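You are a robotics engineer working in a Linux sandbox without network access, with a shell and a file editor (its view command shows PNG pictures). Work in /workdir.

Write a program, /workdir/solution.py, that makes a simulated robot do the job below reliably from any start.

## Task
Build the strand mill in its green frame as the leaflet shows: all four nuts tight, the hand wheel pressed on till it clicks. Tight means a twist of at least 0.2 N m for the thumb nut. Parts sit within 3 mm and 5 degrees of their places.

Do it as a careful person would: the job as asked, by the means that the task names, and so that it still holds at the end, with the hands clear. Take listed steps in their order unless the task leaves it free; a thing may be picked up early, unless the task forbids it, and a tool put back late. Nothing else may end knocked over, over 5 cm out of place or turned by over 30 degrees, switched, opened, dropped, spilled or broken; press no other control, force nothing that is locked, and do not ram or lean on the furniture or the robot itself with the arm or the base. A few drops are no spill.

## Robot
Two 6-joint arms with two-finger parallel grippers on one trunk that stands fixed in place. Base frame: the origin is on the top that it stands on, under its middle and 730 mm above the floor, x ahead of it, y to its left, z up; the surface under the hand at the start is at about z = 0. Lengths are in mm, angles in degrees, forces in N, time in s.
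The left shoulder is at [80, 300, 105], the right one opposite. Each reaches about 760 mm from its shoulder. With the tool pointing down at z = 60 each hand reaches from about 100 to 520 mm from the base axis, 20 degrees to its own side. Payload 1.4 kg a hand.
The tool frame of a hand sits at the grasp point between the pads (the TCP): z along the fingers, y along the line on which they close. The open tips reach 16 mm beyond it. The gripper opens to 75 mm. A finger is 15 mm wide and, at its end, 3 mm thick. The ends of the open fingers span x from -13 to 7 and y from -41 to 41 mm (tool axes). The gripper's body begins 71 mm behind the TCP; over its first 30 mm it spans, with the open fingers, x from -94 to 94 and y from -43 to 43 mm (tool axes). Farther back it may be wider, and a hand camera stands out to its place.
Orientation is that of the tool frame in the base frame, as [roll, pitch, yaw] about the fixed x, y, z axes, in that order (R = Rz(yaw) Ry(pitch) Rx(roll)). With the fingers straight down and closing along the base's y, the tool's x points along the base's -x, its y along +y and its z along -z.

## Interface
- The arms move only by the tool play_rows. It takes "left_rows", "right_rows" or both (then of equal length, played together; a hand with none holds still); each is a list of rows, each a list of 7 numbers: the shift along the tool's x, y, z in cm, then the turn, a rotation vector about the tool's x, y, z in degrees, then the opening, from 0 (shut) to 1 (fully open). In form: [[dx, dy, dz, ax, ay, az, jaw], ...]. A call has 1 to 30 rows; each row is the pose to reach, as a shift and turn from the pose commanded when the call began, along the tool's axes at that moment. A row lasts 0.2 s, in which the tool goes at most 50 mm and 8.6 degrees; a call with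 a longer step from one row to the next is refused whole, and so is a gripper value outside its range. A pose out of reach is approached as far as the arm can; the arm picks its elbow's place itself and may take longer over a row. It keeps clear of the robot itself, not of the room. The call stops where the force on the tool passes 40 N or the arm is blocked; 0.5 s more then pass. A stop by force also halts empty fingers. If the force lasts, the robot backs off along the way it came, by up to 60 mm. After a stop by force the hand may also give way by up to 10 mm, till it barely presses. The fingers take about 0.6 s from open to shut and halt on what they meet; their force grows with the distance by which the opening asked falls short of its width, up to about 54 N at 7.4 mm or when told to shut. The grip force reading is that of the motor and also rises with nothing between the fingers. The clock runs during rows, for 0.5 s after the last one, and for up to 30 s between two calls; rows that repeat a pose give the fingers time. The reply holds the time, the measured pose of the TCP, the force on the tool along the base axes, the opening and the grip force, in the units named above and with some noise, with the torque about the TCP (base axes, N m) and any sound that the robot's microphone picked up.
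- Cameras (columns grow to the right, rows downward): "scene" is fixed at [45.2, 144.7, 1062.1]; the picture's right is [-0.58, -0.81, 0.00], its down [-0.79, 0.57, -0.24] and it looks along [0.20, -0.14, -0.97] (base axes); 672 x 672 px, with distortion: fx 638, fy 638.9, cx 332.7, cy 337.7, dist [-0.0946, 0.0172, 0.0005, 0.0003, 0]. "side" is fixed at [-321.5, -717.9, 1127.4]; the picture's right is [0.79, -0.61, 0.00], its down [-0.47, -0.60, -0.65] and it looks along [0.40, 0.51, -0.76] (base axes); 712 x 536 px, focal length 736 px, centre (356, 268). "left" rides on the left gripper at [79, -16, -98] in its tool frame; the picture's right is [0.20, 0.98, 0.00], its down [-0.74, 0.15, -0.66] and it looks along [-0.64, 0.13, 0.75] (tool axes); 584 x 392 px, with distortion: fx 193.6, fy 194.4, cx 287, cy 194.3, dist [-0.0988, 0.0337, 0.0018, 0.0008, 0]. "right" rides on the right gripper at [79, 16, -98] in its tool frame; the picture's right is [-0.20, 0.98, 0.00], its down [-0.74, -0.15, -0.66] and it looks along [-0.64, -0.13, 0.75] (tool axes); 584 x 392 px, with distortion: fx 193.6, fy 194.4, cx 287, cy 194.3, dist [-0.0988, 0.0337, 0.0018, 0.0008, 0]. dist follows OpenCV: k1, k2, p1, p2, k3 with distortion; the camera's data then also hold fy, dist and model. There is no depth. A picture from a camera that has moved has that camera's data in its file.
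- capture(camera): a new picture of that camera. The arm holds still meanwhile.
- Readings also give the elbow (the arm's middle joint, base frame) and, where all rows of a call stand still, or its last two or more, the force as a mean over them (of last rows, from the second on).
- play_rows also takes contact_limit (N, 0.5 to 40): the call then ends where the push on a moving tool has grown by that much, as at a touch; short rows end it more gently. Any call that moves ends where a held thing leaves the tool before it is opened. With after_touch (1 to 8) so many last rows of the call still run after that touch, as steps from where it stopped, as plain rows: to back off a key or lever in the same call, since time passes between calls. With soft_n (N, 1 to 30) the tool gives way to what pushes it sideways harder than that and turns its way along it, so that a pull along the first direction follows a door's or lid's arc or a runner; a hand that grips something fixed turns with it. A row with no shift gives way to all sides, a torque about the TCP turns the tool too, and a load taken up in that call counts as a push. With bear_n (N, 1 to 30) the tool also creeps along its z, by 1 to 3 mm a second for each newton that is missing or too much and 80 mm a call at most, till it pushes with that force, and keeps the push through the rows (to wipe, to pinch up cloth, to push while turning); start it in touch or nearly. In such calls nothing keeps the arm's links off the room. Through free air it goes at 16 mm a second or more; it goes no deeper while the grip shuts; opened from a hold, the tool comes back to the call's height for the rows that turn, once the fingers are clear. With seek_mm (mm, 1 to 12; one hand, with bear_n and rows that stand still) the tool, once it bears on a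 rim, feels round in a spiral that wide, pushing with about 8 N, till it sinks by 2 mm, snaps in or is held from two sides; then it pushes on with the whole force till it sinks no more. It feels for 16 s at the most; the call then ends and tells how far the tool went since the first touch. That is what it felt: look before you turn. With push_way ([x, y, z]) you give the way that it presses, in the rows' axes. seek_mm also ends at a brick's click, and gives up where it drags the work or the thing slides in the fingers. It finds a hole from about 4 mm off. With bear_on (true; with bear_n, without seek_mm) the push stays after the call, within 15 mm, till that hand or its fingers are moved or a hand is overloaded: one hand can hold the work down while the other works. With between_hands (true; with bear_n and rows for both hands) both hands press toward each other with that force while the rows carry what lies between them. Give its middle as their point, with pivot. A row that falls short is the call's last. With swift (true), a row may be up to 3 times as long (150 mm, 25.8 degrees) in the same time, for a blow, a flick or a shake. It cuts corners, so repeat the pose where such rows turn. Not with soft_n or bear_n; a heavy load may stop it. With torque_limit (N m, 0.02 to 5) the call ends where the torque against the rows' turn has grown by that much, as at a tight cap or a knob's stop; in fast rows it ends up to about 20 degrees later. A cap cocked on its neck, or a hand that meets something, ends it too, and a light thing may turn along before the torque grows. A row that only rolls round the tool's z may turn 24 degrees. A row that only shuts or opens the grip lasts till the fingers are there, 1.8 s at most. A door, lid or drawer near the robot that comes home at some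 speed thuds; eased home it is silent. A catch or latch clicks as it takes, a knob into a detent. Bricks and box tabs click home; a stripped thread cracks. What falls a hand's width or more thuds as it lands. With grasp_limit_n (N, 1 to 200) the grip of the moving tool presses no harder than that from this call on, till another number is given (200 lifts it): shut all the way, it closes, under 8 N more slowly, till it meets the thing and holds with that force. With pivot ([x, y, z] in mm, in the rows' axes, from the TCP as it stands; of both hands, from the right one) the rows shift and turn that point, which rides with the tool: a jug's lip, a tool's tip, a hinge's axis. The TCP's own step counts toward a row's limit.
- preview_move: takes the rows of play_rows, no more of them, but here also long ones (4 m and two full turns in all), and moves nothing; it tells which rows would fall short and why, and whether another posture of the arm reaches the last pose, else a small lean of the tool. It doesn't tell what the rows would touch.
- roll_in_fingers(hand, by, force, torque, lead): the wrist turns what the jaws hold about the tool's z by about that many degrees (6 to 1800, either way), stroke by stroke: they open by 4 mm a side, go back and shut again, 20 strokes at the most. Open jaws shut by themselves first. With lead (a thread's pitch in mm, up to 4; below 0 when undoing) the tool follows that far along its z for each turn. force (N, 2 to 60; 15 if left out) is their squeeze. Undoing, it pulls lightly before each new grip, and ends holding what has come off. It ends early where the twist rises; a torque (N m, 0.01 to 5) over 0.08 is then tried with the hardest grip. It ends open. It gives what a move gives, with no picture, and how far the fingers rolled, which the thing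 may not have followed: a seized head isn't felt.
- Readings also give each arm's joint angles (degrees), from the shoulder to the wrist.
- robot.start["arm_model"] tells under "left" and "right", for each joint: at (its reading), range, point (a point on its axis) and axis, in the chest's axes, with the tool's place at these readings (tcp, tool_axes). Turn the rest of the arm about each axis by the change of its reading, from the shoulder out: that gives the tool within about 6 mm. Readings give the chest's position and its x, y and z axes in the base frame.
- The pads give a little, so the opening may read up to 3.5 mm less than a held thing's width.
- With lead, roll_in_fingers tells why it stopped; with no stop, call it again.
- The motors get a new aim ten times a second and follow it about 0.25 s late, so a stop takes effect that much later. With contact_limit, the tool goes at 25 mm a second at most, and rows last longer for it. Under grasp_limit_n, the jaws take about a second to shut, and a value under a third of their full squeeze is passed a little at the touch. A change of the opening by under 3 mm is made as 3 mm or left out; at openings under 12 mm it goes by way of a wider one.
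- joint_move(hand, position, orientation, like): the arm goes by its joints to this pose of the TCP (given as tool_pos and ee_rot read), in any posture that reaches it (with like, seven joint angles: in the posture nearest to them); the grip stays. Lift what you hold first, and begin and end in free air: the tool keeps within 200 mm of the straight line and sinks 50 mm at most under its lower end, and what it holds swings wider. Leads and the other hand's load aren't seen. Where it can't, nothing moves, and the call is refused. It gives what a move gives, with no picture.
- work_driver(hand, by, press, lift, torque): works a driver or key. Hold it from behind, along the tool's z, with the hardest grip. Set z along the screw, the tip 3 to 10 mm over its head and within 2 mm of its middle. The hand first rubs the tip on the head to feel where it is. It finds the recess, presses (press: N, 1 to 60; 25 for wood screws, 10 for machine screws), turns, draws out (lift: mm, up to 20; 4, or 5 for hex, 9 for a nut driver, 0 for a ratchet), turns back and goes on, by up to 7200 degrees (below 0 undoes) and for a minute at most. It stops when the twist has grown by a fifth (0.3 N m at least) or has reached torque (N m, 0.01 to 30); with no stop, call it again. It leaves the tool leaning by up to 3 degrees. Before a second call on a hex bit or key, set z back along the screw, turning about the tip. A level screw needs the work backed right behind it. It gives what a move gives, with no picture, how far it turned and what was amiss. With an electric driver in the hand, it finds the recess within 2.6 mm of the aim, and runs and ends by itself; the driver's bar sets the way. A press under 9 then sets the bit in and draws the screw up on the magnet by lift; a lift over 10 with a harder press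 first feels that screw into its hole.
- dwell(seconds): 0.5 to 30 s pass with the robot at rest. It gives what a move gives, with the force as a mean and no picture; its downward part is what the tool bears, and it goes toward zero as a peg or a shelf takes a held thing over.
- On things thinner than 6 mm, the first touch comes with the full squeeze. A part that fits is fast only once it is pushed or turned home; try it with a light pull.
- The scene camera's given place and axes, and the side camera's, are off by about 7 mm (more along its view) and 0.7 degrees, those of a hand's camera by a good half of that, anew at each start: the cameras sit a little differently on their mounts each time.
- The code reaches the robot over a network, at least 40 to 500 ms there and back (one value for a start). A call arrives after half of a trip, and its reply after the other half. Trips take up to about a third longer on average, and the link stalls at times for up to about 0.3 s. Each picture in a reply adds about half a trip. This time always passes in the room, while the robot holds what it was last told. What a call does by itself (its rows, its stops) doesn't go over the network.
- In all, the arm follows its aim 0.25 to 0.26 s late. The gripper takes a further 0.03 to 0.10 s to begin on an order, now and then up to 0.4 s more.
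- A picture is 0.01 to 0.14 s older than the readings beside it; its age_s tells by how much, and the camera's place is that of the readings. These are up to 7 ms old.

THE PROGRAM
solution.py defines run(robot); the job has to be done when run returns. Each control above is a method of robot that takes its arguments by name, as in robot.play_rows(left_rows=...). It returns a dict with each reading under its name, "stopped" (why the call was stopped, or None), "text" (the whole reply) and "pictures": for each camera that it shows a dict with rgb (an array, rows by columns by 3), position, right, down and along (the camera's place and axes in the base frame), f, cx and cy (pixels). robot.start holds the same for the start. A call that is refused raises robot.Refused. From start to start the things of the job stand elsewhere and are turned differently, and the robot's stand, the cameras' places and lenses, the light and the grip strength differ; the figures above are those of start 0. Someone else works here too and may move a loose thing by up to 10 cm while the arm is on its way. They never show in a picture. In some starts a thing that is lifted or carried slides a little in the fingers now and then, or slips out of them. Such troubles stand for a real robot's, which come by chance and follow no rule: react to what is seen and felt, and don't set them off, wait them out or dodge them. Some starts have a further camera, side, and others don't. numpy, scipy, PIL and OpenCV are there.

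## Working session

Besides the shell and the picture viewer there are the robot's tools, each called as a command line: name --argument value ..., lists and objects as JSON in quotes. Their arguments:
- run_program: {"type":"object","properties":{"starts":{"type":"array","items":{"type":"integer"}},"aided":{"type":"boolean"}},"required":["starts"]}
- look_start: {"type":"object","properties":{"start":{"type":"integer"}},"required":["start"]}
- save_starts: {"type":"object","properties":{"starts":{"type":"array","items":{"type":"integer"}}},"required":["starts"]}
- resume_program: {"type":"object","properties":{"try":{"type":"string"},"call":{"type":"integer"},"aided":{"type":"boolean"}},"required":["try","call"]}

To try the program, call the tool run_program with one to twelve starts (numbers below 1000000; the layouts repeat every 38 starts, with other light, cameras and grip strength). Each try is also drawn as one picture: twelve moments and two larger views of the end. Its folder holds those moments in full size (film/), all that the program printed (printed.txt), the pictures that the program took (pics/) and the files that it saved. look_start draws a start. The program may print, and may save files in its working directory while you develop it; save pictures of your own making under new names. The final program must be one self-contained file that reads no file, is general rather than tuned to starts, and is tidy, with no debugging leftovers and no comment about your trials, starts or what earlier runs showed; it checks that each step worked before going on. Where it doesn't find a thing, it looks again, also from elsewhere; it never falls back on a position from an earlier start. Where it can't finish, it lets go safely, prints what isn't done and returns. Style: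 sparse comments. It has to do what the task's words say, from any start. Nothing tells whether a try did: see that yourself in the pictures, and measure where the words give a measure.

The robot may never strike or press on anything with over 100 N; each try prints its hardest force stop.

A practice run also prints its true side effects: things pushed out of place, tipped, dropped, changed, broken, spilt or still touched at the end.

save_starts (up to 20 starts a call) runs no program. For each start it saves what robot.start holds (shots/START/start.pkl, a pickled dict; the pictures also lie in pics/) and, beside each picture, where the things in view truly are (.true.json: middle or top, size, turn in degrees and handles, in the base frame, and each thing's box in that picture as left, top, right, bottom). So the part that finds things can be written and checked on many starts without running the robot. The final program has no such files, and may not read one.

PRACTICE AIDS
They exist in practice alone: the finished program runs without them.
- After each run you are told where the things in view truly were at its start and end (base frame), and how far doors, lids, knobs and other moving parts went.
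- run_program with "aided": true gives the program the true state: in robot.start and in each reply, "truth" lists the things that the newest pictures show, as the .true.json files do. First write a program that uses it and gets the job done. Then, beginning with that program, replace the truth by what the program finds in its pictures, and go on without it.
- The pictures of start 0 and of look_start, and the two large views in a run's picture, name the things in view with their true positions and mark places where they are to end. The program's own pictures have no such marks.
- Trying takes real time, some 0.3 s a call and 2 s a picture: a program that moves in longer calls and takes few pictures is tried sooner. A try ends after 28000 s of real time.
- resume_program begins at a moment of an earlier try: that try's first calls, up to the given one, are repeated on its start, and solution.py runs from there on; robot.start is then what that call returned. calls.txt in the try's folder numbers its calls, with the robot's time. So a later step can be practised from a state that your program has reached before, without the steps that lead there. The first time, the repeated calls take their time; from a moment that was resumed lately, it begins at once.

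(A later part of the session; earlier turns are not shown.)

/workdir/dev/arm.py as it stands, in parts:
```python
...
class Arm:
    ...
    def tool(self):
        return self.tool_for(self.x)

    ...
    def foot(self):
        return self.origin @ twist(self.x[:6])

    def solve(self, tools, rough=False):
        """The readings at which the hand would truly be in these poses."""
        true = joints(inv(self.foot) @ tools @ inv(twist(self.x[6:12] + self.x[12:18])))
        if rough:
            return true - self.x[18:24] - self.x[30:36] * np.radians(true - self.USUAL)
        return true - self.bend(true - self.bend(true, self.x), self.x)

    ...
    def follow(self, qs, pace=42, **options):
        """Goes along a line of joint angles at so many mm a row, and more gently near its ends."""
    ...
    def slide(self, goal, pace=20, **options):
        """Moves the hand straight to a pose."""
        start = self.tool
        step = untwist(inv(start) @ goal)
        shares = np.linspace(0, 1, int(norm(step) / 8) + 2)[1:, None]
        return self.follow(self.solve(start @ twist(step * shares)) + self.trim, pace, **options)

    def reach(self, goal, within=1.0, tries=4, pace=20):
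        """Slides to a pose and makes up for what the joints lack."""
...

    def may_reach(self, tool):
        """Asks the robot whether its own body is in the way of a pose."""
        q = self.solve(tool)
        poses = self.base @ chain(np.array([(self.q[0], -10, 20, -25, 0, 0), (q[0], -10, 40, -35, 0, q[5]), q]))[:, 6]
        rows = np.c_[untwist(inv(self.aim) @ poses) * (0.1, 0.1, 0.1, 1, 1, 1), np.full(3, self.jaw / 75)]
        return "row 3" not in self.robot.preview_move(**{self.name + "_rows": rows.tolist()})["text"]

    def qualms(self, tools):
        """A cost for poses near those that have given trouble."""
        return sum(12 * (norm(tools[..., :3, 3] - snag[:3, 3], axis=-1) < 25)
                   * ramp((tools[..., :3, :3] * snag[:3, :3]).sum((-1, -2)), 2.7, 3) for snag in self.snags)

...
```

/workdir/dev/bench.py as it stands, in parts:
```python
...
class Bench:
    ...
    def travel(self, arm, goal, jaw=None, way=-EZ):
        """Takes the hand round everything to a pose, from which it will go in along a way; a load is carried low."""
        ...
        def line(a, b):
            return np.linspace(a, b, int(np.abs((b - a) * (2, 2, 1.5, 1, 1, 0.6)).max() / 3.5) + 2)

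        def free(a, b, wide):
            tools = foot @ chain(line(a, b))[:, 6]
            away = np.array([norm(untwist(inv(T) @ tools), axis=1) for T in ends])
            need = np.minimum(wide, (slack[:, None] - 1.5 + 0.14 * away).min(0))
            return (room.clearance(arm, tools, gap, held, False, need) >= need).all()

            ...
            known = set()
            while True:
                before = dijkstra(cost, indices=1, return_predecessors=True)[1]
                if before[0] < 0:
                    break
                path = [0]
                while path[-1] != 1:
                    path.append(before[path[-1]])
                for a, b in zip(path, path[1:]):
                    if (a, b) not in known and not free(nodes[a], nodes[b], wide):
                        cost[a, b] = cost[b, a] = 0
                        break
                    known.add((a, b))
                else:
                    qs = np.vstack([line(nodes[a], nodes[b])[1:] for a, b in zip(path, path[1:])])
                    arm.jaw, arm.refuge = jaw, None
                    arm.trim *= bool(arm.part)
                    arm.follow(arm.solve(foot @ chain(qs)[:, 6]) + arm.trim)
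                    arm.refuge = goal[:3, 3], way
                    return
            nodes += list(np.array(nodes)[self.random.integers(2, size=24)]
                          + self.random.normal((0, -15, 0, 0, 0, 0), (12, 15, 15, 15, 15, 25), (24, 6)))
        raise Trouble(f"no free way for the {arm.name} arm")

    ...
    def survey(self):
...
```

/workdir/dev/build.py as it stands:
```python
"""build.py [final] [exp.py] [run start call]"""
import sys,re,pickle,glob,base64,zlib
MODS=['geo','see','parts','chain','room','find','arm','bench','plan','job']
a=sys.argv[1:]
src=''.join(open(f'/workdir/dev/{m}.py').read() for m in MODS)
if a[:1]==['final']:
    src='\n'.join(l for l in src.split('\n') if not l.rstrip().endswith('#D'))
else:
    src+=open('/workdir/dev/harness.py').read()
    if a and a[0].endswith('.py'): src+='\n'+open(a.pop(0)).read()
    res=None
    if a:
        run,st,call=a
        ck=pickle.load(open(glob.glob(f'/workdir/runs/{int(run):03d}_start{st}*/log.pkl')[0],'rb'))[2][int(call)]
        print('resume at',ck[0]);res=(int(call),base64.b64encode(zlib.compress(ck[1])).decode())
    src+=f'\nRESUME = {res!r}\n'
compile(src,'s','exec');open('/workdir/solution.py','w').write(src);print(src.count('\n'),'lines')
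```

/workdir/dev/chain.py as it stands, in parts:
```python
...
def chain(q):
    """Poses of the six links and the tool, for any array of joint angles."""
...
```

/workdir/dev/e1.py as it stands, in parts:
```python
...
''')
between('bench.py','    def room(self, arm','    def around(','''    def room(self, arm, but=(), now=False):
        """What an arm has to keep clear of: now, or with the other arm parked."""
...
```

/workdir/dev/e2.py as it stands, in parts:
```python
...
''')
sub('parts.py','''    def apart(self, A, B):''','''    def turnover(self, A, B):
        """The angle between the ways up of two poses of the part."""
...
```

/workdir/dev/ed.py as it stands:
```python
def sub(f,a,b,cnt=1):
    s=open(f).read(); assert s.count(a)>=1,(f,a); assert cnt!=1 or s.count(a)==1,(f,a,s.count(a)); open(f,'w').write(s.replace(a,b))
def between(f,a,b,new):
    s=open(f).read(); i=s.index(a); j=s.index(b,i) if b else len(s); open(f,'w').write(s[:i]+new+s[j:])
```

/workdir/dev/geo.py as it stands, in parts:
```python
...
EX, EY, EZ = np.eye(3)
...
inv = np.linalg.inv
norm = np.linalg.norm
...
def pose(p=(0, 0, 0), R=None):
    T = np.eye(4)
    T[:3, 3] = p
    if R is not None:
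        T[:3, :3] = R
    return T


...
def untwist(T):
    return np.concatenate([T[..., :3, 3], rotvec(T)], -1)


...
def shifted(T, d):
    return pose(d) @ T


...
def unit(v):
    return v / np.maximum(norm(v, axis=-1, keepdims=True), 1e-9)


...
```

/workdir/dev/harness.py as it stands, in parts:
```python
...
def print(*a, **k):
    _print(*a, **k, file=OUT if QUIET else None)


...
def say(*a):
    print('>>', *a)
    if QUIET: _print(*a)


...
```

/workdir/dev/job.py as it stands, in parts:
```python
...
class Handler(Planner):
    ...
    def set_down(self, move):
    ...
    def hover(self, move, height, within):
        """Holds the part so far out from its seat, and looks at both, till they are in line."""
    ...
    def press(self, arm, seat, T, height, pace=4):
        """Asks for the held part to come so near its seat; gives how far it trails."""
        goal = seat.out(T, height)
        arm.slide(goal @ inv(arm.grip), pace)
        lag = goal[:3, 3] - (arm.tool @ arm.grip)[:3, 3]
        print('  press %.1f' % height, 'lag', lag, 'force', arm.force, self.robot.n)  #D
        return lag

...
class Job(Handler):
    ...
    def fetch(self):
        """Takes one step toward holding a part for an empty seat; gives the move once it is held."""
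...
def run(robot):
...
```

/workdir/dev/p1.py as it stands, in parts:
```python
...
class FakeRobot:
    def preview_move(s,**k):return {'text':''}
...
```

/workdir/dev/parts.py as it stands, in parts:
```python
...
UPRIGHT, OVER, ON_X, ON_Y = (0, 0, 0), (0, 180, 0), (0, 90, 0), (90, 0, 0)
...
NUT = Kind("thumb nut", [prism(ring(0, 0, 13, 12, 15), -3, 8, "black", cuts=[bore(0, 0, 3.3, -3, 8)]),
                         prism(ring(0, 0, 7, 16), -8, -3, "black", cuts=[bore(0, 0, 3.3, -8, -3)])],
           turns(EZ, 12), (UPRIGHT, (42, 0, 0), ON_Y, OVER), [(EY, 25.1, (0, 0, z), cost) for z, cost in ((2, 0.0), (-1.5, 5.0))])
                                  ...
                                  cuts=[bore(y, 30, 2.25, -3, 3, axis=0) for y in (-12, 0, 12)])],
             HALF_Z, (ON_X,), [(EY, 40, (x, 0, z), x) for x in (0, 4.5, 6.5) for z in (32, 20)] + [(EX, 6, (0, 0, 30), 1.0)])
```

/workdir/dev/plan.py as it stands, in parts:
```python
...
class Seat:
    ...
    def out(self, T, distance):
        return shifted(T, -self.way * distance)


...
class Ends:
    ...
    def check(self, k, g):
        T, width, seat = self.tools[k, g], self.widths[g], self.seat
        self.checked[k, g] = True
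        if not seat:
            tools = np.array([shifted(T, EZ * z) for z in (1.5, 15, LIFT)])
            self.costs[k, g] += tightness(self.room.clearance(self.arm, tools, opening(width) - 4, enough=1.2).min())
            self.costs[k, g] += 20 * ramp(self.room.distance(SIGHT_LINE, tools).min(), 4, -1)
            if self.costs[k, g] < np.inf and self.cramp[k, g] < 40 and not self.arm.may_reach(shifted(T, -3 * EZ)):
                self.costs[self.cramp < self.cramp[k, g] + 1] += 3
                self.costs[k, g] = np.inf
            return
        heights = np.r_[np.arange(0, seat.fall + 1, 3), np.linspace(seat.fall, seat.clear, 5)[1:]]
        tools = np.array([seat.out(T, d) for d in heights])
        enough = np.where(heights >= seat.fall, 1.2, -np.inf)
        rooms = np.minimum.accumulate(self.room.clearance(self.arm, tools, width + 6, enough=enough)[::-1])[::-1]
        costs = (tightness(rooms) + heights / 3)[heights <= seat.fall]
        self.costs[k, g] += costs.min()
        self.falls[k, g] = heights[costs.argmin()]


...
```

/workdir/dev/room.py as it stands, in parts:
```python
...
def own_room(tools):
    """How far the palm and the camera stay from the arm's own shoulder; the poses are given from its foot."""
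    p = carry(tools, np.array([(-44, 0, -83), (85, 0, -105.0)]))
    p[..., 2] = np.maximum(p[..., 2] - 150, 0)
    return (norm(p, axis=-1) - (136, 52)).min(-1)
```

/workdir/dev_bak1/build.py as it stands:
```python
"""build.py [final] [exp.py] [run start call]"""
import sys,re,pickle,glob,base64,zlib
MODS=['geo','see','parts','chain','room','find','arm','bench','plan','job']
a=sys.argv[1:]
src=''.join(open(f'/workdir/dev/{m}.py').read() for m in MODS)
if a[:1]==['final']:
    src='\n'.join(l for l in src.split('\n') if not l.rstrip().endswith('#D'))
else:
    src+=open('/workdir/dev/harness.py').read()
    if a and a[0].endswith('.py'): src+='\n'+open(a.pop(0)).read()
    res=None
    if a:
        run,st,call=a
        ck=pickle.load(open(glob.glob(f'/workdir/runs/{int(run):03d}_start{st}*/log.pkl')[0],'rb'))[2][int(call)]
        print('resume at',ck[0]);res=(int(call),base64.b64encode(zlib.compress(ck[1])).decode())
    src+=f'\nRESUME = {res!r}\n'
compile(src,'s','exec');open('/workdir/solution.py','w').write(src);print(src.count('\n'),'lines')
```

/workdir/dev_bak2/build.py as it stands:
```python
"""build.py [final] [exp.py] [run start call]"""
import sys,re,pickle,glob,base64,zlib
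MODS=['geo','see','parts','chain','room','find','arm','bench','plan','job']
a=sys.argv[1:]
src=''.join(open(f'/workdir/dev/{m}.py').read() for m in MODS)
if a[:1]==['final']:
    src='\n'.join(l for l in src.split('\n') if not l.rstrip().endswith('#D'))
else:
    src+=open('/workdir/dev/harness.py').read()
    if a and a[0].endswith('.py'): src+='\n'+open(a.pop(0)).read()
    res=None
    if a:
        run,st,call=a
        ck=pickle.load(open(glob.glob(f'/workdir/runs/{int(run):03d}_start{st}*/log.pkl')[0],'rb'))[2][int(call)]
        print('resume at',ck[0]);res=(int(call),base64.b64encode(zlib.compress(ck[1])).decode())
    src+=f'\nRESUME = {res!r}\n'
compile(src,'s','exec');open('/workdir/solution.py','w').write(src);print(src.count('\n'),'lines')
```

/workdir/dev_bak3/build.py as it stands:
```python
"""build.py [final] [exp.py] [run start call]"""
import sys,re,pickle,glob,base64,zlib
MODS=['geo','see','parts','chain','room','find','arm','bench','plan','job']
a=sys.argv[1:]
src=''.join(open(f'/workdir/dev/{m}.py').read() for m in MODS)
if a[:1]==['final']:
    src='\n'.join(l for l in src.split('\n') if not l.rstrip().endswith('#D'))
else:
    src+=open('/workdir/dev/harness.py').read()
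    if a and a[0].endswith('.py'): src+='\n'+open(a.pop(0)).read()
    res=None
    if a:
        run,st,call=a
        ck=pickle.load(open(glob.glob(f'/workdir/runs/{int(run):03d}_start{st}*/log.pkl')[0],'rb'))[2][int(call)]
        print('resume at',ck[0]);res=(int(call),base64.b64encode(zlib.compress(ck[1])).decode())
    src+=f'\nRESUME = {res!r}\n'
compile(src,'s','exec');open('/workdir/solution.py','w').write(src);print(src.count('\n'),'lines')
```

```bash
cd /workdir/dev && cat > e3.py <<'EOF'
from ed import *
between('arm.py','    def may_reach(self, tool):','    def qualms','''    def allows(self, qs):
        """Asks the robot whether it would go along a line of joint angles without meeting itself."""
        tools = chain(qs)[:, 6]
        if own_room(tools).min() > 50 and norm((self.base @ tools)[:, :2, 3], axis=1).min() > 200:
            return True
        poses = self.base @ tools[np.linspace(len(qs) - 1, 0, min(len(qs), 30)).round().astype(int)[::-1]]
        rows = np.c_[untwist(inv(self.aim) @ poses) * (0.1, 0.1, 0.1, 1, 1, 1), np.full(len(poses), self.jaw / 75)]
        try:
            return "robot's body" not in self.robot.preview_move(**{self.name + "_rows": rows.tolist()})["text"]
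        except self.robot.Refused:
            return True

    def may_reach(self, tool):
        """Whether the robot's own body leaves room for the hand to come down into a pose."""
        outward = unit((tool[:3, 3] - self.foot[:3, 3]) * (1, 1, 0)) + self.foot[:3, 0]
        above, goal = self.solve(np.array([shifted(tool, 35 * outward + 100 * EZ), tool]))
        stops = [self.q, (self.q[0], *self.parked[1:]), (goal[0] / 2, -10, -10, -30, 0, 0), above, goal]
        return self.allows(np.vstack([np.linspace(a, b, 7)[1:] for a, b in zip(stops, stops[1:])]))

''')
sub('plan.py','if self.costs[k, g] < np.inf and self.cramp[k, g] < 40 and not self.arm.may_reach','if self.costs[k, g] < np.inf and not self.arm.may_reach')
sub('parts.py','''HALF_Z, (ON_X,), [(EY, 40, (x, 0, z), x) for x in (0, 4.5, 6.5) for z in (32, 20)] + [(EX, 6, (0, 0, 30), 1.0)])''',
'''HALF_Z, (ON_X, ON_Y), [(EY, 40, (x, 0, z), x) for x in (0, 4.5, 6.5) for z in (32, 20)]
             + [(EX, 6, (0, 0, 30), 1.0), (EX, 6, (0, 10, 20), 6.0)])''')
between('bench.py','''                for a, b in zip(path, path[1:]):
                    if (a, b) not in known''','''                    arm.jaw, arm.refuge = jaw, None''','''                qs = np.empty((0, 6))
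                for a, b in zip(path, path[1:]):
                    qs = np.vstack([qs, arm.solve(foot @ chain(line(nodes[a], nodes[b])[1:])[:, 6])])
                    if (a, b) not in known and not (free(nodes[a], nodes[b], wide) and arm.allows(qs)):
                        cost[a, b] = cost[b, a] = 0
                        break
                    known.add((a, b))
                else:
''')
sub('bench.py','arm.follow(arm.solve(foot @ chain(qs)[:, 6]) + arm.trim)','arm.follow(qs + arm.trim)')
EOF
python3 e3.py; sed -n '/forget brass block/,/does not go in/p' ../runs/027_start2/out.txt | grep -v "^  review\|^  press\|peck" | cut -c1-200 | head -70
python3 - <<'EOF'
import pickle
L=pickle.load(open('/workdir/runs/027_start2/log.pkl','rb'))[0]
for n,name,k,r in L:
    if 295<=n<=510:
        for t in r.get('truth',[]):
            if 'brass' in t['name'] and abs(t['centre'][2]-58)>1 and t['centre'][:2] not in ([395,69],[266,72]): print(n,t['centre'],t['yaw'],t['tilt'],end=' | ')
EOF
```

```text
forget brass block [ 98.9  211.05  13.  ] 28
  spot brass block [ 51.43 293.11  13.  ] m75 s0.76 h0.49 28
part brass block [ 51.43 293.11  13.  ] 44 1.0 0.76 0.49 28
# 28 done t=74
plan brass block [ 42.34 299.44  13.  ] left lower left brass block 10 21.0
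  recognise 31 [('brass', '0.89/102', '1.0'), ('brass', '0.90/61', '1.0'), ('brass', '0.71/23', '-1.0')]
  locate brass block 0.88 a0.86 n116 s1.2 True 31 [-0.03 -0.97 -0.14] [-0.   -0.5  -1.31  0.15 -0.16 -0.09]
# 31 done t=86
plan brass block [ 47.89 290.93  13.  ] left lower left brass block 10 21.0
  locate brass block 0.80 a0.79 n118 s0.8 True 33 [ 1.47 -0.99  0.65] [-0.25 -0.4  -0.29  0.26 -0.03 -0.15]
  locate brass block 0.71 a0.76 n113 s0.3 True 35 [0.48 0.49 0.25] [ 0.05 -0.06  0.04  0.05 -0.02 -0.03]
  locate brass block 0.60 a0.73 n100 s0.6 True 37 [ 0.96  0.28 -0.08] [-0.17 -0.13 -0.19  0.07 -0.07 -0.04]
  gap 18.2 18.8 57.2
  grip 0.64 n88 s0.5 40 [ 0.42  0.02  0.32 -0.01  0.   -0.02] free 0.64 n88 [ 0.4   0.04  0.38 -0.01  0.   -0.04]
  frame left 0.77 n251 s0.8 True 43 [ 0.3  -0.12 -0.03  0.15  0.03 -0.05]
  grip 0.64 n81 s0.2 43 [ 0.01 -0.01 -0.01 -0.01 -0.05 -0.01] free 0.65 n82 [ 0.06 -0.01  0.05 -0.03 -0.22  0.01]
  hover 99 [-0.11  0.85 -0.85 -0.27 -0.05 -0.21] -> [-0.46  0.49  1.44  0.07 -0.05  0.31]
  frame left 0.75 n252 s0.8 True 48 [-0.07 -0.14 -0.27  0.04 -0.03 -0.02]
  grip 0.65 n83 s0.4 48 [-0.11 -0.04 -0.24  0.03 -0.05  0.  ] free 0.65 n83 [-0.04 -0.05 -0.3   0.05 -0.13  0.01]
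  hover 88 [-1.15 -1.17 -0.84  0.2  -0.27 -0.15] -> [ 0.67 -1.78  2.31 -0.25 -0.28  0.05]
  frame left 0.78 n273 s0.6 True 53 [-0.03 -0.02  0.15 -0.04  0.01  0.02]
  grip 0.61 n71 s0.2 53 [ 0.06  0.03  0.09 -0.01  0.01  0.02] free 0.61 n71 [-0.06  0.06  0.32 -0.05 -0.06  0.04]
  hover 88 [ 0.59  0.54  0.51 -0.14  0.24  0.03] -> [-0.34  0.57 -0.64  0.28  0.29  0.01]
lower left brass block left felt [0.47 0.16 0.  ] 57
  frame left 0.73 n263 s1.9 True 67 [-0.86  0.67  0.12 -0.04 -0.05 -0.13]
  check lower left brass block 0.47 a0.64 n29 [-0.05 -0.01 -0.81] 67
# 67 done t=134
plan brass block [-208.52  288.89   13.  ] left None 33 0.0
  recognise 73 [('brass', '0.57/71', '1.0'), ('brass', '0.56/42', '1.0'), ('brass', '0.53/19', '-1.0')]
  locate brass block 0.57 a0.73 n89 s0.8 True 73 [-1.28 -0.08  0.21] [-0.68 -0.4  -0.68  0.15 -0.21  0.04]
# 73 done t=142
plan brass block [-209.67  289.47   13.  ] left None 33 0.0
  locate brass block 0.86 a0.87 n144 s0.9 True 79 [ 1.14 -0.46 -1.18] [-0.24  0.61  0.82 -0.14 -0.06 -0.03]
  locate brass block 0.90 a0.90 n158 s0.4 True 81 [ 0.22 -0.35 -0.49] [-0.29  0.1   0.05 -0.04 -0.09  0.  ]
  locate brass block 0.86 a0.85 n164 s0.5 True 83 [-0.11 -0.55  0.38] [-0.4   0.05  0.01 -0.03 -0.11  0.01]
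  gap 28.4 29.0 57.1
  grip 0.85 n122 s0.5 86 [ 0.22 -0.03  0.33  0.04 -0.01  0.01] free 0.85 n122 [ 0.22 -0.02  0.34  0.08 -0.03  0.03]
  grip 0.71 n102 s2.3 88 [-0.36 -0.01  1.86  0.05 -0.37 -0.06] free 0.87 n126 [ 0.91 -0.14  0.98 -0.09 -3.9  -0.08]
>> set down brass block [-159.53  201.34] -3 94
# 97 done t=171
plan brass block [-159.53  201.34   13.  ] right lower right brass block 8 21.0
  recognise 100 [('brass', '0.75/93', '1.0'), ('brass', '0.75/85', '1.0'), ('brass', '0.62/20', '-1.0')]
  locate brass block 0.76 a0.85 n103 s0.4 True 100 [ 0.07 -0.6   0.03] [ 0.21 -0.17  0.31  0.18  0.07 -0.03]
# 100 done t=183
plan brass block [-162.34  199.71   13.  ] right lower right brass block 11 21.0
  locate brass block 0.72 a0.75 n109 s0.8 True 102 [-0.57 -0.58 -0.61] [ 0.25  0.15  0.76 -0.04  0.01  0.01]
  locate brass block 0.60 a0.62 n95 s0.4 True 104 [-0.33 -0.12 -1.02] [ 0.09  0.17  0.05 -0.1   0.03  0.01]
  locate brass block 0.67 a0.78 n118 s0.8 True 109 [0.98 0.18 1.64] [ 0.17  0.02  0.43  0.05  0.04 -0.01]
  gap 18.2 18.8 56.9
  grip 0.74 n99 s0.4 112 [-0.17  0.03  0.28  0.05 -0.01 -0.01] free 0.75 n101 [-0.26  0.03  0.4   0.11  0.02 -0.04]
  frame right 0.90 n325 s1.4 True 115 [ 0.41  0.73 -0.15 -0.16  0.14  0.07]
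  grip 0.65 n91 s0.4 115 [ 0.04  0.05  0.07  0.02 -0.03 -0.03] free 0.66 n91 [ 0.05  0.09  0.11  0.07 -0.1  -0.09]
  hover 99 [-0.05  0.82  0.16  0.07  0.37  0.14] -> [-0.56  1.39 -0.04  0.11  0.5  -0.22]
  frame right 0.85 n316 s1.1 True 120 [ 0.21  0.47 -0.11  0.01  0.01 -0.03]
  grip 0.68 n85 s0.7 120 [ 0.1   0.04  0.16  0.03 -0.13 -0.09] free 0.70 n87 [ 0.16  0.08  0.19  0.07 -0.37 -0.2 ]
  hover 88 [-0.87 -0.05 -0.22 -0.   -0.26  0.07] -> [ 0.61  0.22  0.12 -0.03 -0.37  0.1 ]
lower right brass block right felt [0.07 0.03 0.  ] 125
  frame right 0.83 n339 s0.8 True 135 [-0.1  -0.01 -0.23 -0.01 -0.06  0.12]
  check lower right brass block 0.48 a0.60 n18 [-0.05 -0.56 -0.29] 135
# 135 done t=228
plan steel roller [-82.5  333.98  25.  ] left steel roller 6 6.0
  holder 0.66 a0.81 n439 s1.9 True [1.65 0.93 0.02]
  locate steel roller 0.67 a0.83 n151 s0.9 True 138 [-0.   -0.16  0.04] [-0.    0.04 -0.25  0.07 -0.01 -0.01]
# 138 done t=237
plan steel roller [-80.85 334.73  25.  ] left steel roller 6 6.0
  holder 0.55 a0.77 n423 s1.0 True [-0.79 -0.02 -0.07]
  locate steel roller 0.63 a0.81 n144 s1.0 True 140 [ 0.04 -0.13  0.04] [ 0.07  0.06  0.13 -0.04 -0.14  0.01]
  holder 0.56 a0.79 n456 s0.4 True [0.19 0.25 0.11]
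  locate steel roller 0.64 a0.84 n169 s1.1 True 142 [0.   0.16 0.02] [ 0.01  0.02  0.08 -0.03 -0.13  0.01]
  holder 0.58 a0.76 n507 s1.0 True [0.07 0.07 0.06]
295 [299.0, 166.0, 13.0] 138.0 0 | 296 [299.0, 166.0, 13.0] 138.0 0 | 297 [299.0, 166.0, 13.0] 138.0 0 | 298 [299.0, 166.0, 13.0] 138.0 0 | 299 [299.0, 166.0, 13.0] 138.0 0 | 300 [299.0, 166.0, 13.0] 138.0 0 | 301 [299.0, 166.0, 13.0] 138.0 0 | 302 [299.0, 166.0, 13.0] 138.0 0 | 303 [299.0, 166.0, 13.0] 138.0 0 | 304 [299.0, 166.0, 13.0] 138.0 0 | 305 [299.0, 166.0, 13.0] 138.0 0 | 306 [299.0, 166.0, 13.0] 138.0 0 | 307 [299.0, 166.0, 13.0] 138.0 0 | 308 [299.0, 166.0, 13.0] 138.0 0 | 309 [299.0, 166.0, 13.0] 138.0 0 | 310 [299.0, 166.0, 13.0] 138.0 0 | 311 [299.0, 166.0, 13.0] 138.0 0 | 312 [299.0, 166.0, 13.0] 138.0 0 | 313 [299.0, 166.0, 13.0] 138.0 0 | 314 [396.0, 69.0, 44.0] -75.0 180 | 314 [299.0, 166.0, 13.0] 138.0 0 | 315 [396.0, 69.0, 44.0] -75.0 180 | 315 [299.0, 166.0, 13.0] 138.0 0 | 316 [333.0, -137.0, 157.0] -90.0 179 | 316 [299.0, 166.0, 13.0] 138.0 0 | 317 [333.0, -137.0, 157.0] -90.0 179 | 317 [299.0, 166.0, 13.0] 138.0 0 | 318 [335.0, -136.0, 158.0] -90.0 180 | 318 [299.0, 166.0, 13.0] 138.0 0 | 319 [335.0, -136.0, 158.0] -90.0 180 | 319 [299.0, 166.0, 13.0] 138.0 0 | 320 [335.0, -136.0, 148.0] -90.0 180 | 320 [299.0, 166.0, 13.0] 138.0 0 | 321 [335.0, -136.0, 148.0] -90.0 180 | 321 [299.0, 166.0, 13.0] 138.0 0 | 322 [335.0, -136.0, 147.0] -90.0 180 | 322 [299.0, 166.0, 13.0] 138.0 0 | 323 [334.0, -135.0, 147.0] -90.0 180 | 323 [299.0, 166.0, 13.0] 138.0 0 | 324 [334.0, -135.0, 147.0] -90.0 180 | 324 [299.0, 166.0, 13.0] 138.0 0 | 325 [334.0, -134.0, 143.0] -90.0 180 | 325 [299.0, 166.0, 13.0] 138.0 0 | 326 [334.0, -135.0, 141.0] -90.0 180 | 326 [299.0, 166.0, 13.0] 138.0 0 | 327 [335.0, -135.0, 138.0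] -90.0 180 | 327 [299.0, 166.0, 13.0] 138.0 0 | 328 [335.0, -135.0, 136.0] -90.0 180 | 328 [299.0, 166.0, 13.0] 138.0 0 | 329 [335.0, -135.0, 127.0] -90.0 180 | 329 [299.0, 166.0, 13.0] 138.0 0 | 330 [335.0, -135.0, 122.0] -90.0 180 | 330 [299.0, 166.0, 13.0] 138.0 0 | 331 [335.0, -135.0, 115.0] -90.0 180 | 331 [299.0, 166.0, 13.0] 138.0 0 | 332 [335.0, -135.0, 115.0] -90.0 180 | 332 [299.0, 166.0, 13.0] 138.0 0 | 333 [335.0, -135.0, 115.0] -90.0 180 | 333 [299.0, 166.0, 13.0] 138.0 0 | 334 [335.0, -135.0, 115.0] -90.0 180 | 334 [299.0, 166.0, 13.0] 138.0 0 | 335 [335.0, -135.0, 115.0] -90.0 180 | 335 [299.0, 166.0, 13.0] 138.0 0 | 336 [335.0, -135.0, 115.0] -90.0 180 | 336 [299.0, 166.0, 13.0] 138.0 0 | 337 [335.0, -135.0, 115.0] -90.0 180 | 337 [299.0, 166.0, 13.0] 138.0 0 | 338 [335.0, -135.0, 115.0] -90.0 180 | 338 [299.0, 166.0, 13.0] 138.0 0 | 339 [335.0, -135.0, 115.0] -90.0 180 | 339 [299.0, 166.0, 13.0] 138.0 0 | 340 [335.0, -135.0, 115.0] -90.0 180 | 340 [299.0, 166.0, 13.0] 138.0 0 | 341 [335.0, -135.0, 115.0] -90.0 180 | 341 [299.0, 166.0, 13.0] 138.0 0 | 342 [335.0, -135.0, 115.0] -90.0 180 | 342 [299.0, 166.0, 13.0] 138.0 0 | 343 [335.0, -135.0, 115.0] -90.0 180 | 343 [299.0, 166.0, 13.0] 138.0 0 | 344 [335.0, -135.0, 115.0] -90.0 180 | 344 [299.0, 166.0, 13.0] 138.0 0 | 345 [335.0, -135.0, 115.0] -90.0 180 | 345 [299.0, 166.0, 13.0] 138.0 0 | 346 [335.0, -135.0, 115.0] -90.0 180 | 346 [299.0, 166.0, 13.0] 138.0 0 | 347 [335.0, -135.0, 115.0] -90.0 180 | 347 [299.0, 166.0, 40.0] 139.0 0 | 348 [335.0, -135.0, 115.0] -90.0 180 | 348 [299.0, 166.0, 40.0] 139.0 0 | 349 [335.0, -135.0, 115.0] -90.0 180 | 349 [217.0, -417.0, 49.0] 150.0 71 | 350 [335.0, -135.0, 115.0] -90.0 180 | 350 [217.0, -417.0, 49.0] 150.0 71 | 351 [335.0, -135.0, 115.0] -90.0 180 | 351 [218.0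, -417.0, 26.0] 150.0 71 | 352 [335.0, -135.0, 115.0] -90.0 180 | 352 [217.0, -417.0, 26.0] 150.0 71 | 353 [335.0, -135.0, 115.0] -90.0 180 | 353 [216.0, -418.0, 26.0] 150.0 71 | 354 [335.0, -135.0, 115.0] -90.0 180 | 354 [216.0, -417.0, 24.0] 150.0 71 | 355 [335.0, -135.0, 115.0] -90.0 180 | 355 [216.0, -417.0, 22.0] 150.0 71 | 356 [335.0, -135.0, 115.0] -90.0 180 | 356 [216.0, -417.0, 20.0] 150.0 71 | 357 [335.0, -135.0, 115.0] -90.0 180 | 357 [216.0, -417.0, 18.0] 150.0 72 | 358 [335.0, -135.0, 115.0] -90.0 180 | 358 [215.0, -418.0, 18.0] 150.0 72 | 359 [335.0, -135.0, 115.0] -90.0 180 | 359 [215.0, -418.0, 18.0] 150.0 72 | 360 [335.0, -135.0, 115.0] -90.0 180 | 360 [218.0, -413.0, 15.0] 150.0 90 | 361 [335.0, -135.0, 115.0] -90.0 180 | 361 [218.0, -413.0, 15.0] 150.0 90 | 362 [335.0, -135.0, 115.0] -90.0 180 | 362 [218.0, -413.0, 15.0] 150.0 90 | 363 [335.0, -135.0, 115.0] -90.0 180 | 363 [218.0, -413.0, 15.0] 150.0 90 | 364 [335.0, -135.0, 115.0] -90.0 180 | 364 [218.0, -413.0, 15.0] 150.0 90 | 365 [335.0, -135.0, 115.0] -90.0 180 | 365 [218.0, -413.0, 15.0] 150.0 90 | 366 [335.0, -135.0, 115.0] -90.0 180 | 366 [218.0, -413.0, 15.0] 150.0 90 | 367 [335.0, -135.0, 115.0] -90.0 180 | 367 [218.0, -413.0, 15.0] 150.0 90 | 368 [335.0, -135.0, 115.0] -90.0 180 | 368 [218.0, -413.0, 15.0] 150.0 90 | 369 [335.0, -135.0, 115.0] -90.0 180 | 369 [218.0, -413.0, 15.0] 150.0 90 | 370 [335.0, -135.0, 115.0] -90.0 180 | 370 [218.0, -413.0, 15.0] 150.0 90 | 371 [335.0, -135.0, 115.0] -90.0 180 | 371 [218.0, -413.0, 15.0] 150.0 90 | 372 [335.0, -135.0, 115.0] -90.0 180 | 372 [218.0, -413.0, 15.0] 150.0 90 | 373 [335.0, -135.0, 115.0] -90.0 180 | 373 [218.0, -413.0, 15.0] 150.0 90 | 374 [335.0, -135.0, 115.0] -90.0 180 | 374 [218.0, -413.0, 15.0] 150.0 90 | 375 [335.0, -135.0, 115.0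] -90.0 180 | 375 [218.0, -413.0, 15.0] 150.0 90 | 376 [335.0, -135.0, 115.0] -90.0 180 | 376 [218.0, -413.0, 15.0] 150.0 90 | 377 [335.0, -135.0, 115.0] -90.0 180 | 377 [218.0, -413.0, 15.0] 150.0 90 | 378 [335.0, -135.0, 115.0] -90.0 180 | 378 [220.0, -413.0, 46.0] 150.0 90 | 379 [335.0, -135.0, 115.0] -90.0 180 | 379 [220.0, -413.0, 46.0] 150.0 90 | 380 [335.0, -135.0, 115.0] -90.0 180 | 380 [330.0, -41.0, 156.0] -89.0 179 | 381 [335.0, -135.0, 115.0] -90.0 180 | 381 [330.0, -41.0, 156.0] -89.0 179 | 382 [335.0, -135.0, 115.0] -90.0 180 | 382 [331.0, -42.0, 156.0] -89.0 180 | 383 [335.0, -135.0, 115.0] -90.0 180 | 383 [335.0, -45.0, 155.0] -90.0 180 | 384 [335.0, -135.0, 115.0] -90.0 180 | 384 [335.0, -44.0, 157.0] -90.0 180 | 385 [335.0, -135.0, 115.0] -90.0 180 | 385 [335.0, -44.0, 157.0] -90.0 180 | 386 [335.0, -135.0, 115.0] -90.0 180 | 386 [333.0, -46.0, 146.0] -90.0 180 | 387 [335.0, -135.0, 115.0] -90.0 180 | 387 [333.0, -45.0, 145.0] -90.0 180 | 388 [335.0, -135.0, 115.0] -90.0 180 | 388 [333.0, -45.0, 145.0] -90.0 180 | 389 [335.0, -135.0, 115.0] -90.0 180 | 389 [333.0, -45.0, 142.0] -90.0 180 | 390 [335.0, -135.0, 115.0] -90.0 180 | 390 [334.0, -44.0, 140.0] -90.0 180 | 391 [335.0, -135.0, 115.0] -90.0 180 | 391 [334.0, -44.0, 140.0] -90.0 179 | 392 [335.0, -135.0, 115.0] -90.0 180 | 392 [333.0, -44.0, 146.0] -90.0 180 | 393 [335.0, -135.0, 115.0] -90.0 180 | 393 [333.0, -45.0, 144.0] -90.0 180 | 394 [335.0, -135.0, 115.0] -90.0 180 | 394 [333.0, -45.0, 141.0] -90.0 180 | 395 [335.0, -135.0, 115.0] -90.0 180 | 395 [333.0, -45.0, 140.0] -90.0 179 | 396 [335.0, -135.0, 115.0] -90.0 180 | 396 [334.0, -42.0, 147.0] -90.0 180 | 397 [335.0, -135.0, 115.0] -90.0 180 | 397 [334.0, -42.0, 144.0] -90.0 180 | 398 [335.0, -135.0, 115.0] -90.0 180 | 398 [334.0, -43.0, 141.0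] -90.0 180 | 399 [335.0, -135.0, 115.0] -90.0 180 | 399 [334.0, -44.0, 140.0] -90.0 180 | 400 [335.0, -135.0, 115.0] -90.0 180 | 400 [333.0, -43.0, 147.0] -90.0 180 | 401 [335.0, -135.0, 115.0] -90.0 180 | 401 [332.0, -44.0, 144.0] -90.0 180 | 402 [335.0, -135.0, 115.0] -90.0 180 | 402 [332.0, -44.0, 142.0] -90.0 180 | 403 [335.0, -135.0, 115.0] -90.0 180 | 403 [333.0, -43.0, 141.0] -90.0 179 | 404 [335.0, -135.0, 115.0] -90.0 180 | 404 [334.0, -43.0, 146.0] -90.0 179 | 405 [335.0, -135.0, 115.0] -90.0 180 | 405 [334.0, -44.0, 144.0] -90.0 180 | 406 [335.0, -135.0, 115.0] -90.0 180 | 406 [335.0, -45.0, 142.0] -90.0 180 | 407 [335.0, -135.0, 115.0] -90.0 180 | 407 [334.0, -46.0, 140.0] -90.0 180 | 408 [335.0, -135.0, 115.0] -90.0 180 | 408 [336.0, -43.0, 147.0] -90.0 179 | 409 [335.0, -135.0, 115.0] -90.0 180 | 409 [336.0, -43.0, 144.0] -90.0 180 | 410 [335.0, -135.0, 115.0] -90.0 180 | 410 [336.0, -43.0, 141.0] -90.0 180 | 411 [335.0, -135.0, 115.0] -90.0 180 | 411 [336.0, -44.0, 140.0] -90.0 180 | 412 [335.0, -135.0, 115.0] -90.0 180 | 412 [334.0, -47.0, 147.0] -90.0 180 | 413 [335.0, -135.0, 115.0] -90.0 180 | 413 [332.0, -47.0, 144.0] -90.0 180 | 414 [335.0, -135.0, 115.0] -90.0 180 | 414 [332.0, -47.0, 142.0] -90.0 180 | 415 [335.0, -135.0, 115.0] -90.0 180 | 415 [333.0, -45.0, 141.0] -90.0 179 | 416 [335.0, -135.0, 115.0] -90.0 180 | 416 [333.0, -41.0, 147.0] -90.0 180 | 417 [335.0, -135.0, 115.0] -90.0 180 | 417 [333.0, -42.0, 143.0] -90.0 180 | 418 [335.0, -135.0, 115.0] -90.0 180 | 418 [333.0, -42.0, 142.0] -90.0 180 | 419 [335.0, -135.0, 115.0] -90.0 180 | 419 [334.0, -40.0, 142.0] -90.0 179 | 420 [335.0, -135.0, 115.0] -90.0 180 | 420 [332.0, -45.0, 146.0] -90.0 180 | 421 [335.0, -135.0, 115.0] -90.0 180 | 421 [333.0, -46.0, 144.0] -90.0 180 | 422 [335.0, -135.0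, 115.0] -90.0 180 | 422 [333.0, -47.0, 141.0] -90.0 180 | 423 [335.0, -135.0, 115.0] -90.0 180 | 423 [334.0, -46.0, 140.0] -90.0 179 | 424 [335.0, -135.0, 115.0] -90.0 180 | 424 [332.0, -43.0, 146.0] -90.0 180 | 425 [335.0, -135.0, 115.0] -90.0 180 | 425 [331.0, -41.0, 142.0] -90.0 180 | 426 [335.0, -135.0, 115.0] -90.0 180 | 426 [332.0, -42.0, 142.0] -90.0 180 | 427 [335.0, -135.0, 115.0] -90.0 180 | 427 [332.0, -41.0, 142.0] -90.0 179 | 428 [335.0, -135.0, 115.0] -90.0 180 | 428 [337.0, -44.0, 146.0] -90.0 179 | 429 [335.0, -135.0, 115.0] -90.0 180 | 429 [337.0, -46.0, 144.0] -90.0 180 | 430 [335.0, -135.0, 115.0] -90.0 180 | 430 [337.0, -46.0, 141.0] -90.0 180 | 431 [335.0, -135.0, 115.0] -90.0 180 | 431 [337.0, -46.0, 141.0] -90.0 180 | 432 [335.0, -135.0, 115.0] -90.0 180 | 432 [332.0, -45.0, 146.0] -90.0 180 | 433 [335.0, -135.0, 115.0] -90.0 180 | 433 [331.0, -45.0, 143.0] -90.0 180 | 434 [335.0, -135.0, 115.0] -90.0 180 | 434 [331.0, -45.0, 142.0] -90.0 180 | 435 [335.0, -135.0, 115.0] -90.0 180 | 435 [331.0, -44.0, 142.0] -90.0 179 | 436 [335.0, -135.0, 115.0] -90.0 180 | 436 [334.0, -41.0, 148.0] -90.0 179 | 437 [335.0, -135.0, 115.0] -90.0 180 | 437 [334.0, -43.0, 144.0] -90.0 180 | 438 [335.0, -135.0, 115.0] -90.0 180 | 438 [335.0, -43.0, 141.0] -90.0 180 | 439 [335.0, -135.0, 115.0] -90.0 180 | 439 [336.0, -44.0, 140.0] -91.0 179 | 440 [335.0, -135.0, 115.0] -90.0 180 | 440 [337.0, -45.0, 146.0] -90.0 180 | 441 [335.0, -135.0, 115.0] -90.0 180 | 441 [337.0, -46.0, 145.0] -90.0 180 | 442 [335.0, -135.0, 115.0] -90.0 180 | 442 [337.0, -46.0, 141.0] -90.0 180 | 443 [335.0, -135.0, 115.0] -90.0 180 | 443 [336.0, -46.0, 140.0] -90.0 180 | 444 [335.0, -135.0, 115.0] -90.0 180 | 444 [331.0, -42.0, 146.0] -90.0 180 | 445 [335.0, -135.0, 115.0] -90.0 180 | 445 [330.0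, -43.0, 144.0] -90.0 180 | 446 [335.0, -135.0, 115.0] -90.0 180 | 446 [330.0, -43.0, 142.0] -90.0 180 | 447 [335.0, -135.0, 115.0] -90.0 180 | 447 [331.0, -43.0, 142.0] -90.0 179 | 448 [335.0, -135.0, 115.0] -90.0 180 | 448 [335.0, -41.0, 147.0] -90.0 179 | 449 [335.0, -135.0, 115.0] -90.0 180 | 449 [335.0, -42.0, 143.0] -90.0 180 | 450 [335.0, -135.0, 115.0] -90.0 180 | 450 [335.0, -43.0, 141.0] -90.0 180 | 451 [335.0, -135.0, 115.0] -90.0 180 | 451 [336.0, -44.0, 140.0] -91.0 179 | 452 [335.0, -135.0, 115.0] -90.0 180 | 452 [336.0, -42.0, 146.0] -90.0 180 | 453 [335.0, -135.0, 115.0] -90.0 180 | 453 [336.0, -42.0, 143.0] -90.0 180 | 454 [335.0, -135.0, 115.0] -90.0 180 | 454 [337.0, -42.0, 142.0] -90.0 180 | 455 [335.0, -135.0, 115.0] -90.0 180 | 455 [337.0, -41.0, 142.0] -90.0 179 | 456 [335.0, -135.0, 115.0] -90.0 180 | 456 [335.0, -46.0, 146.0] -90.0 180 | 457 [335.0, -135.0, 115.0] -90.0 180 | 457 [335.0, -47.0, 144.0] -90.0 180 | 458 [335.0, -135.0, 115.0] -90.0 180 | 458 [335.0, -47.0, 142.0] -90.0 180 | 459 [335.0, -135.0, 115.0] -90.0 180 | 459 [335.0, -47.0, 140.0] -90.0 179 | 460 [335.0, -135.0, 115.0] -90.0 180 | 460 [331.0, -44.0, 145.0] -90.0 180 | 461 [335.0, -135.0, 115.0] -90.0 180 | 461 [331.0, -44.0, 156.0] -90.0 180 | 462 [335.0, -135.0, 115.0] -90.0 180 | 462 [151.0, 14.0, 45.0] -59.0 92 | 463 [335.0, -135.0, 115.0] -90.0 180 | 463 [151.0, 14.0, 45.0] -59.0 92 | 464 [335.0, -135.0, 115.0] -90.0 180 | 464 [153.0, 15.0, 21.0] -60.0 92 | 465 [335.0, -135.0, 115.0] -90.0 180 | 465 [152.0, 14.0, 21.0] -60.0 91 | 466 [335.0, -135.0, 115.0] -90.0 180 | 466 [150.0, 13.0, 20.0] -60.0 90 | 467 [335.0, -135.0, 115.0] -90.0 180 | 467 [150.0, 12.0, 22.0] -60.0 90 | 468 [335.0, -135.0, 115.0] -90.0 180 | 468 [150.0, 12.0, 20.0] -60.0 90 | 469 [335.0, -135.0, 115.0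] -90.0 180 | 469 [150.0, 12.0, 18.0] -60.0 90 | 470 [335.0, -135.0, 115.0] -90.0 180 | 470 [150.0, 12.0, 16.0] -60.0 90 | 471 [335.0, -135.0, 115.0] -90.0 180 | 471 [150.0, 12.0, 15.0] -60.0 90 | 472 [335.0, -135.0, 115.0] -90.0 180 | 472 [150.0, 12.0, 15.0] -60.0 90 | 473 [335.0, -135.0, 115.0] -90.0 180 | 473 [150.0, 12.0, 15.0] -60.0 90 | 474 [335.0, -135.0, 115.0] -90.0 180 | 474 [150.0, 12.0, 15.0] -60.0 90 | 475 [335.0, -135.0, 115.0] -90.0 180 | 475 [150.0, 12.0, 15.0] -60.0 90 | 476 [335.0, -135.0, 115.0] -90.0 180 | 476 [150.0, 12.0, 15.0] -60.0 90 | 477 [335.0, -135.0, 115.0] -90.0 180 | 477 [150.0, 12.0, 15.0] -60.0 90 | 478 [335.0, -135.0, 115.0] -90.0 180 | 478 [150.0, 12.0, 15.0] -60.0 90 | 479 [335.0, -135.0, 115.0] -90.0 180 | 479 [150.0, 12.0, 15.0] -60.0 90 | 480 [335.0, -135.0, 115.0] -90.0 180 | 480 [150.0, 12.0, 15.0] -60.0 90 | 481 [335.0, -135.0, 115.0] -90.0 180 | 481 [150.0, 12.0, 15.0] -60.0 90 | 482 [335.0, -135.0, 115.0] -90.0 180 | 482 [150.0, 12.0, 15.0] -60.0 90 | 483 [335.0, -135.0, 115.0] -90.0 180 | 483 [150.0, 12.0, 15.0] -60.0 90 | 484 [335.0, -135.0, 115.0] -90.0 180 | 484 [150.0, 12.0, 15.0] -60.0 90 | 485 [335.0, -135.0, 115.0] -90.0 180 | 485 [150.0, 12.0, 15.0] -60.0 90 | 486 [335.0, -135.0, 115.0] -90.0 180 | 486 [150.0, 12.0, 15.0] -60.0 90 | 487 [335.0, -135.0, 115.0] -90.0 180 | 487 [150.0, 12.0, 15.0] -60.0 90 | 488 [335.0, -135.0, 115.0] -90.0 180 | 488 [150.0, 12.0, 15.0] -60.0 90 | 489 [335.0, -135.0, 115.0] -90.0 180 | 489 [150.0, 11.0, 45.0] -60.0 90 | 490 [335.0, -135.0, 115.0] -90.0 180 | 490 [150.0, 11.0, 45.0] -60.0 90 | 491 [335.0, -135.0, 115.0] -90.0 180 | 491 [334.0, -44.0, 156.0] -90.0 179 | 492 [335.0, -135.0, 115.0] -90.0 180 | 492 [333.0, -44.0, 155.0] -90.0 179 | 493 [335.0, -135.0, 115.0] -90.0 180 | 493 [334.0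, -44.0, 156.0] -90.0 179 | 494 [335.0, -135.0, 115.0] -90.0 180 | 494 [334.0, -45.0, 157.0] -90.0 179 | 495 [335.0, -135.0, 115.0] -90.0 180 | 495 [334.0, -45.0, 157.0] -90.0 179 | 496 [335.0, -135.0, 115.0] -90.0 180 | 496 [334.0, -45.0, 149.0] -90.0 179 | 497 [335.0, -135.0, 115.0] -90.0 180 | 497 [333.0, -45.0, 147.0] -90.0 180 | 498 [335.0, -135.0, 115.0] -90.0 180 | 498 [333.0, -45.0, 147.0] -90.0 179 | 499 [335.0, -135.0, 115.0] -90.0 180 | 499 [333.0, -44.0, 143.0] -90.0 179 | 500 [335.0, -135.0, 115.0] -90.0 180 | 500 [333.0, -45.0, 140.0] -90.0 179 | 501 [335.0, -135.0, 115.0] -90.0 180 | 501 [334.0, -46.0, 139.0] -90.0 179 | 502 [335.0, -135.0, 115.0] -90.0 180 | 502 [335.0, -45.0, 137.0] -90.0 179 | 503 [335.0, -135.0, 115.0] -90.0 180 | 503 [335.0, -45.0, 134.0] -90.0 179 | 504 [335.0, -135.0, 115.0] -90.0 180 | 504 [335.0, -45.0, 128.0] -90.0 180 | 505 [335.0, -135.0, 115.0] -90.0 180 | 505 [335.0, -45.0, 124.0] -90.0 180 | 506 [335.0, -135.0, 115.0] -90.0 180 | 506 [335.0, -45.0, 115.0] -90.0 180 | 507 [335.0, -135.0, 115.0] -90.0 180 | 507 [335.0, -45.0, 115.0] -90.0 180 | 508 [335.0, -135.0, 115.0] -90.0 180 | 508 [335.0, -45.0, 115.0] -90.0 180 | 509 [335.0, -135.0, 115.0] -90.0 180 | 509 [335.0, -45.0, 115.0] -90.0 180 | 510 [335.0, -135.0, 115.0] -90.0 180 | 510 [335.0, -45.0, 115.0] -90.0 180 | 
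```

```bash
cd /workdir/dev && cat > x6.py <<'EOF'
def peck(job,arm,seat,T,limit,wig):
    for height in seat.mouth - np.arange(-1, 15, 2.5):
        lag = job.press(arm, seat, T, height)
        behind = lag @ seat.way
        if height>seat.mouth: first=-lag
        if seat.mouth - height - behind > (3.3 if seat.kind is NUT else 6): return 1,first
        if behind > limit and height < seat.mouth: break
    if wig:
        goal=seat.out(T,height)@inv(arm.grip)
        ring_=[shifted(goal,wig*(np.cos(a)*EX+np.sin(a)*np.cross(seat.way,EX))) for a in np.radians(np.arange(0,721,60))]+[goal]
        arm.run(arm.solve(np.array(ring_+[goal]))+arm.trim)
        lag=job.press(arm,seat,T,height-1)
        if seat.mouth - height+1 - lag@seat.way > (3.3 if seat.kind is NUT else 5): return 2,first
    return 0,first

def experiment(job):
    job.survey()
    rng=np.random.default_rng(3)
    for si in (0,8,6):
        job.empty=job.steps[si][:1]
        move=None
        while not (move and move.seat):
            move=job.fetch()
            if move and not move.seat: job.set_down(move)
        arm,seat=move.arm,move.seat
        job.travel(arm, seat.out(move.T, seat.clear) @ inv(arm.grip), way=seat.way)
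        job.hover(move, seat.clear, 1.5)
        job.hover(move, seat.mouth + 5, 0.7)
        res={}
        for k in range(10):
            a=k*2.4;off=(1.2+.2*k)*np.array([np.cos(a),np.sin(a),0])
            for v in ((2.5,0),(4.5,0),(4.5,2.5),(4.5,5)):
                T=shifted(move.T,off)
                arm.reach(seat.out(T,seat.mouth+5)@inv(arm.grip),.7)
                r,first=peck(job,arm,seat,T,*v)
                res.setdefault(v,[]).append('%d(%.1f)'%(r,norm((off+first)[:2])))
                arm.slide(seat.out(move.T if r else T,seat.mouth+5)@inv(arm.grip),8)
            job.hover(move, seat.mouth + 5, 0.7)
        say(seat.name,arm.name,'lean %.0f'%np.degrees(np.arccos(-arm.tool[2,2])))
        for v in res: say(v,*res[v])
        (job.set_nut if si==6 else job.insert)(move)
EOF
python3 build.py x6.py
```

```text
2361 lines
```

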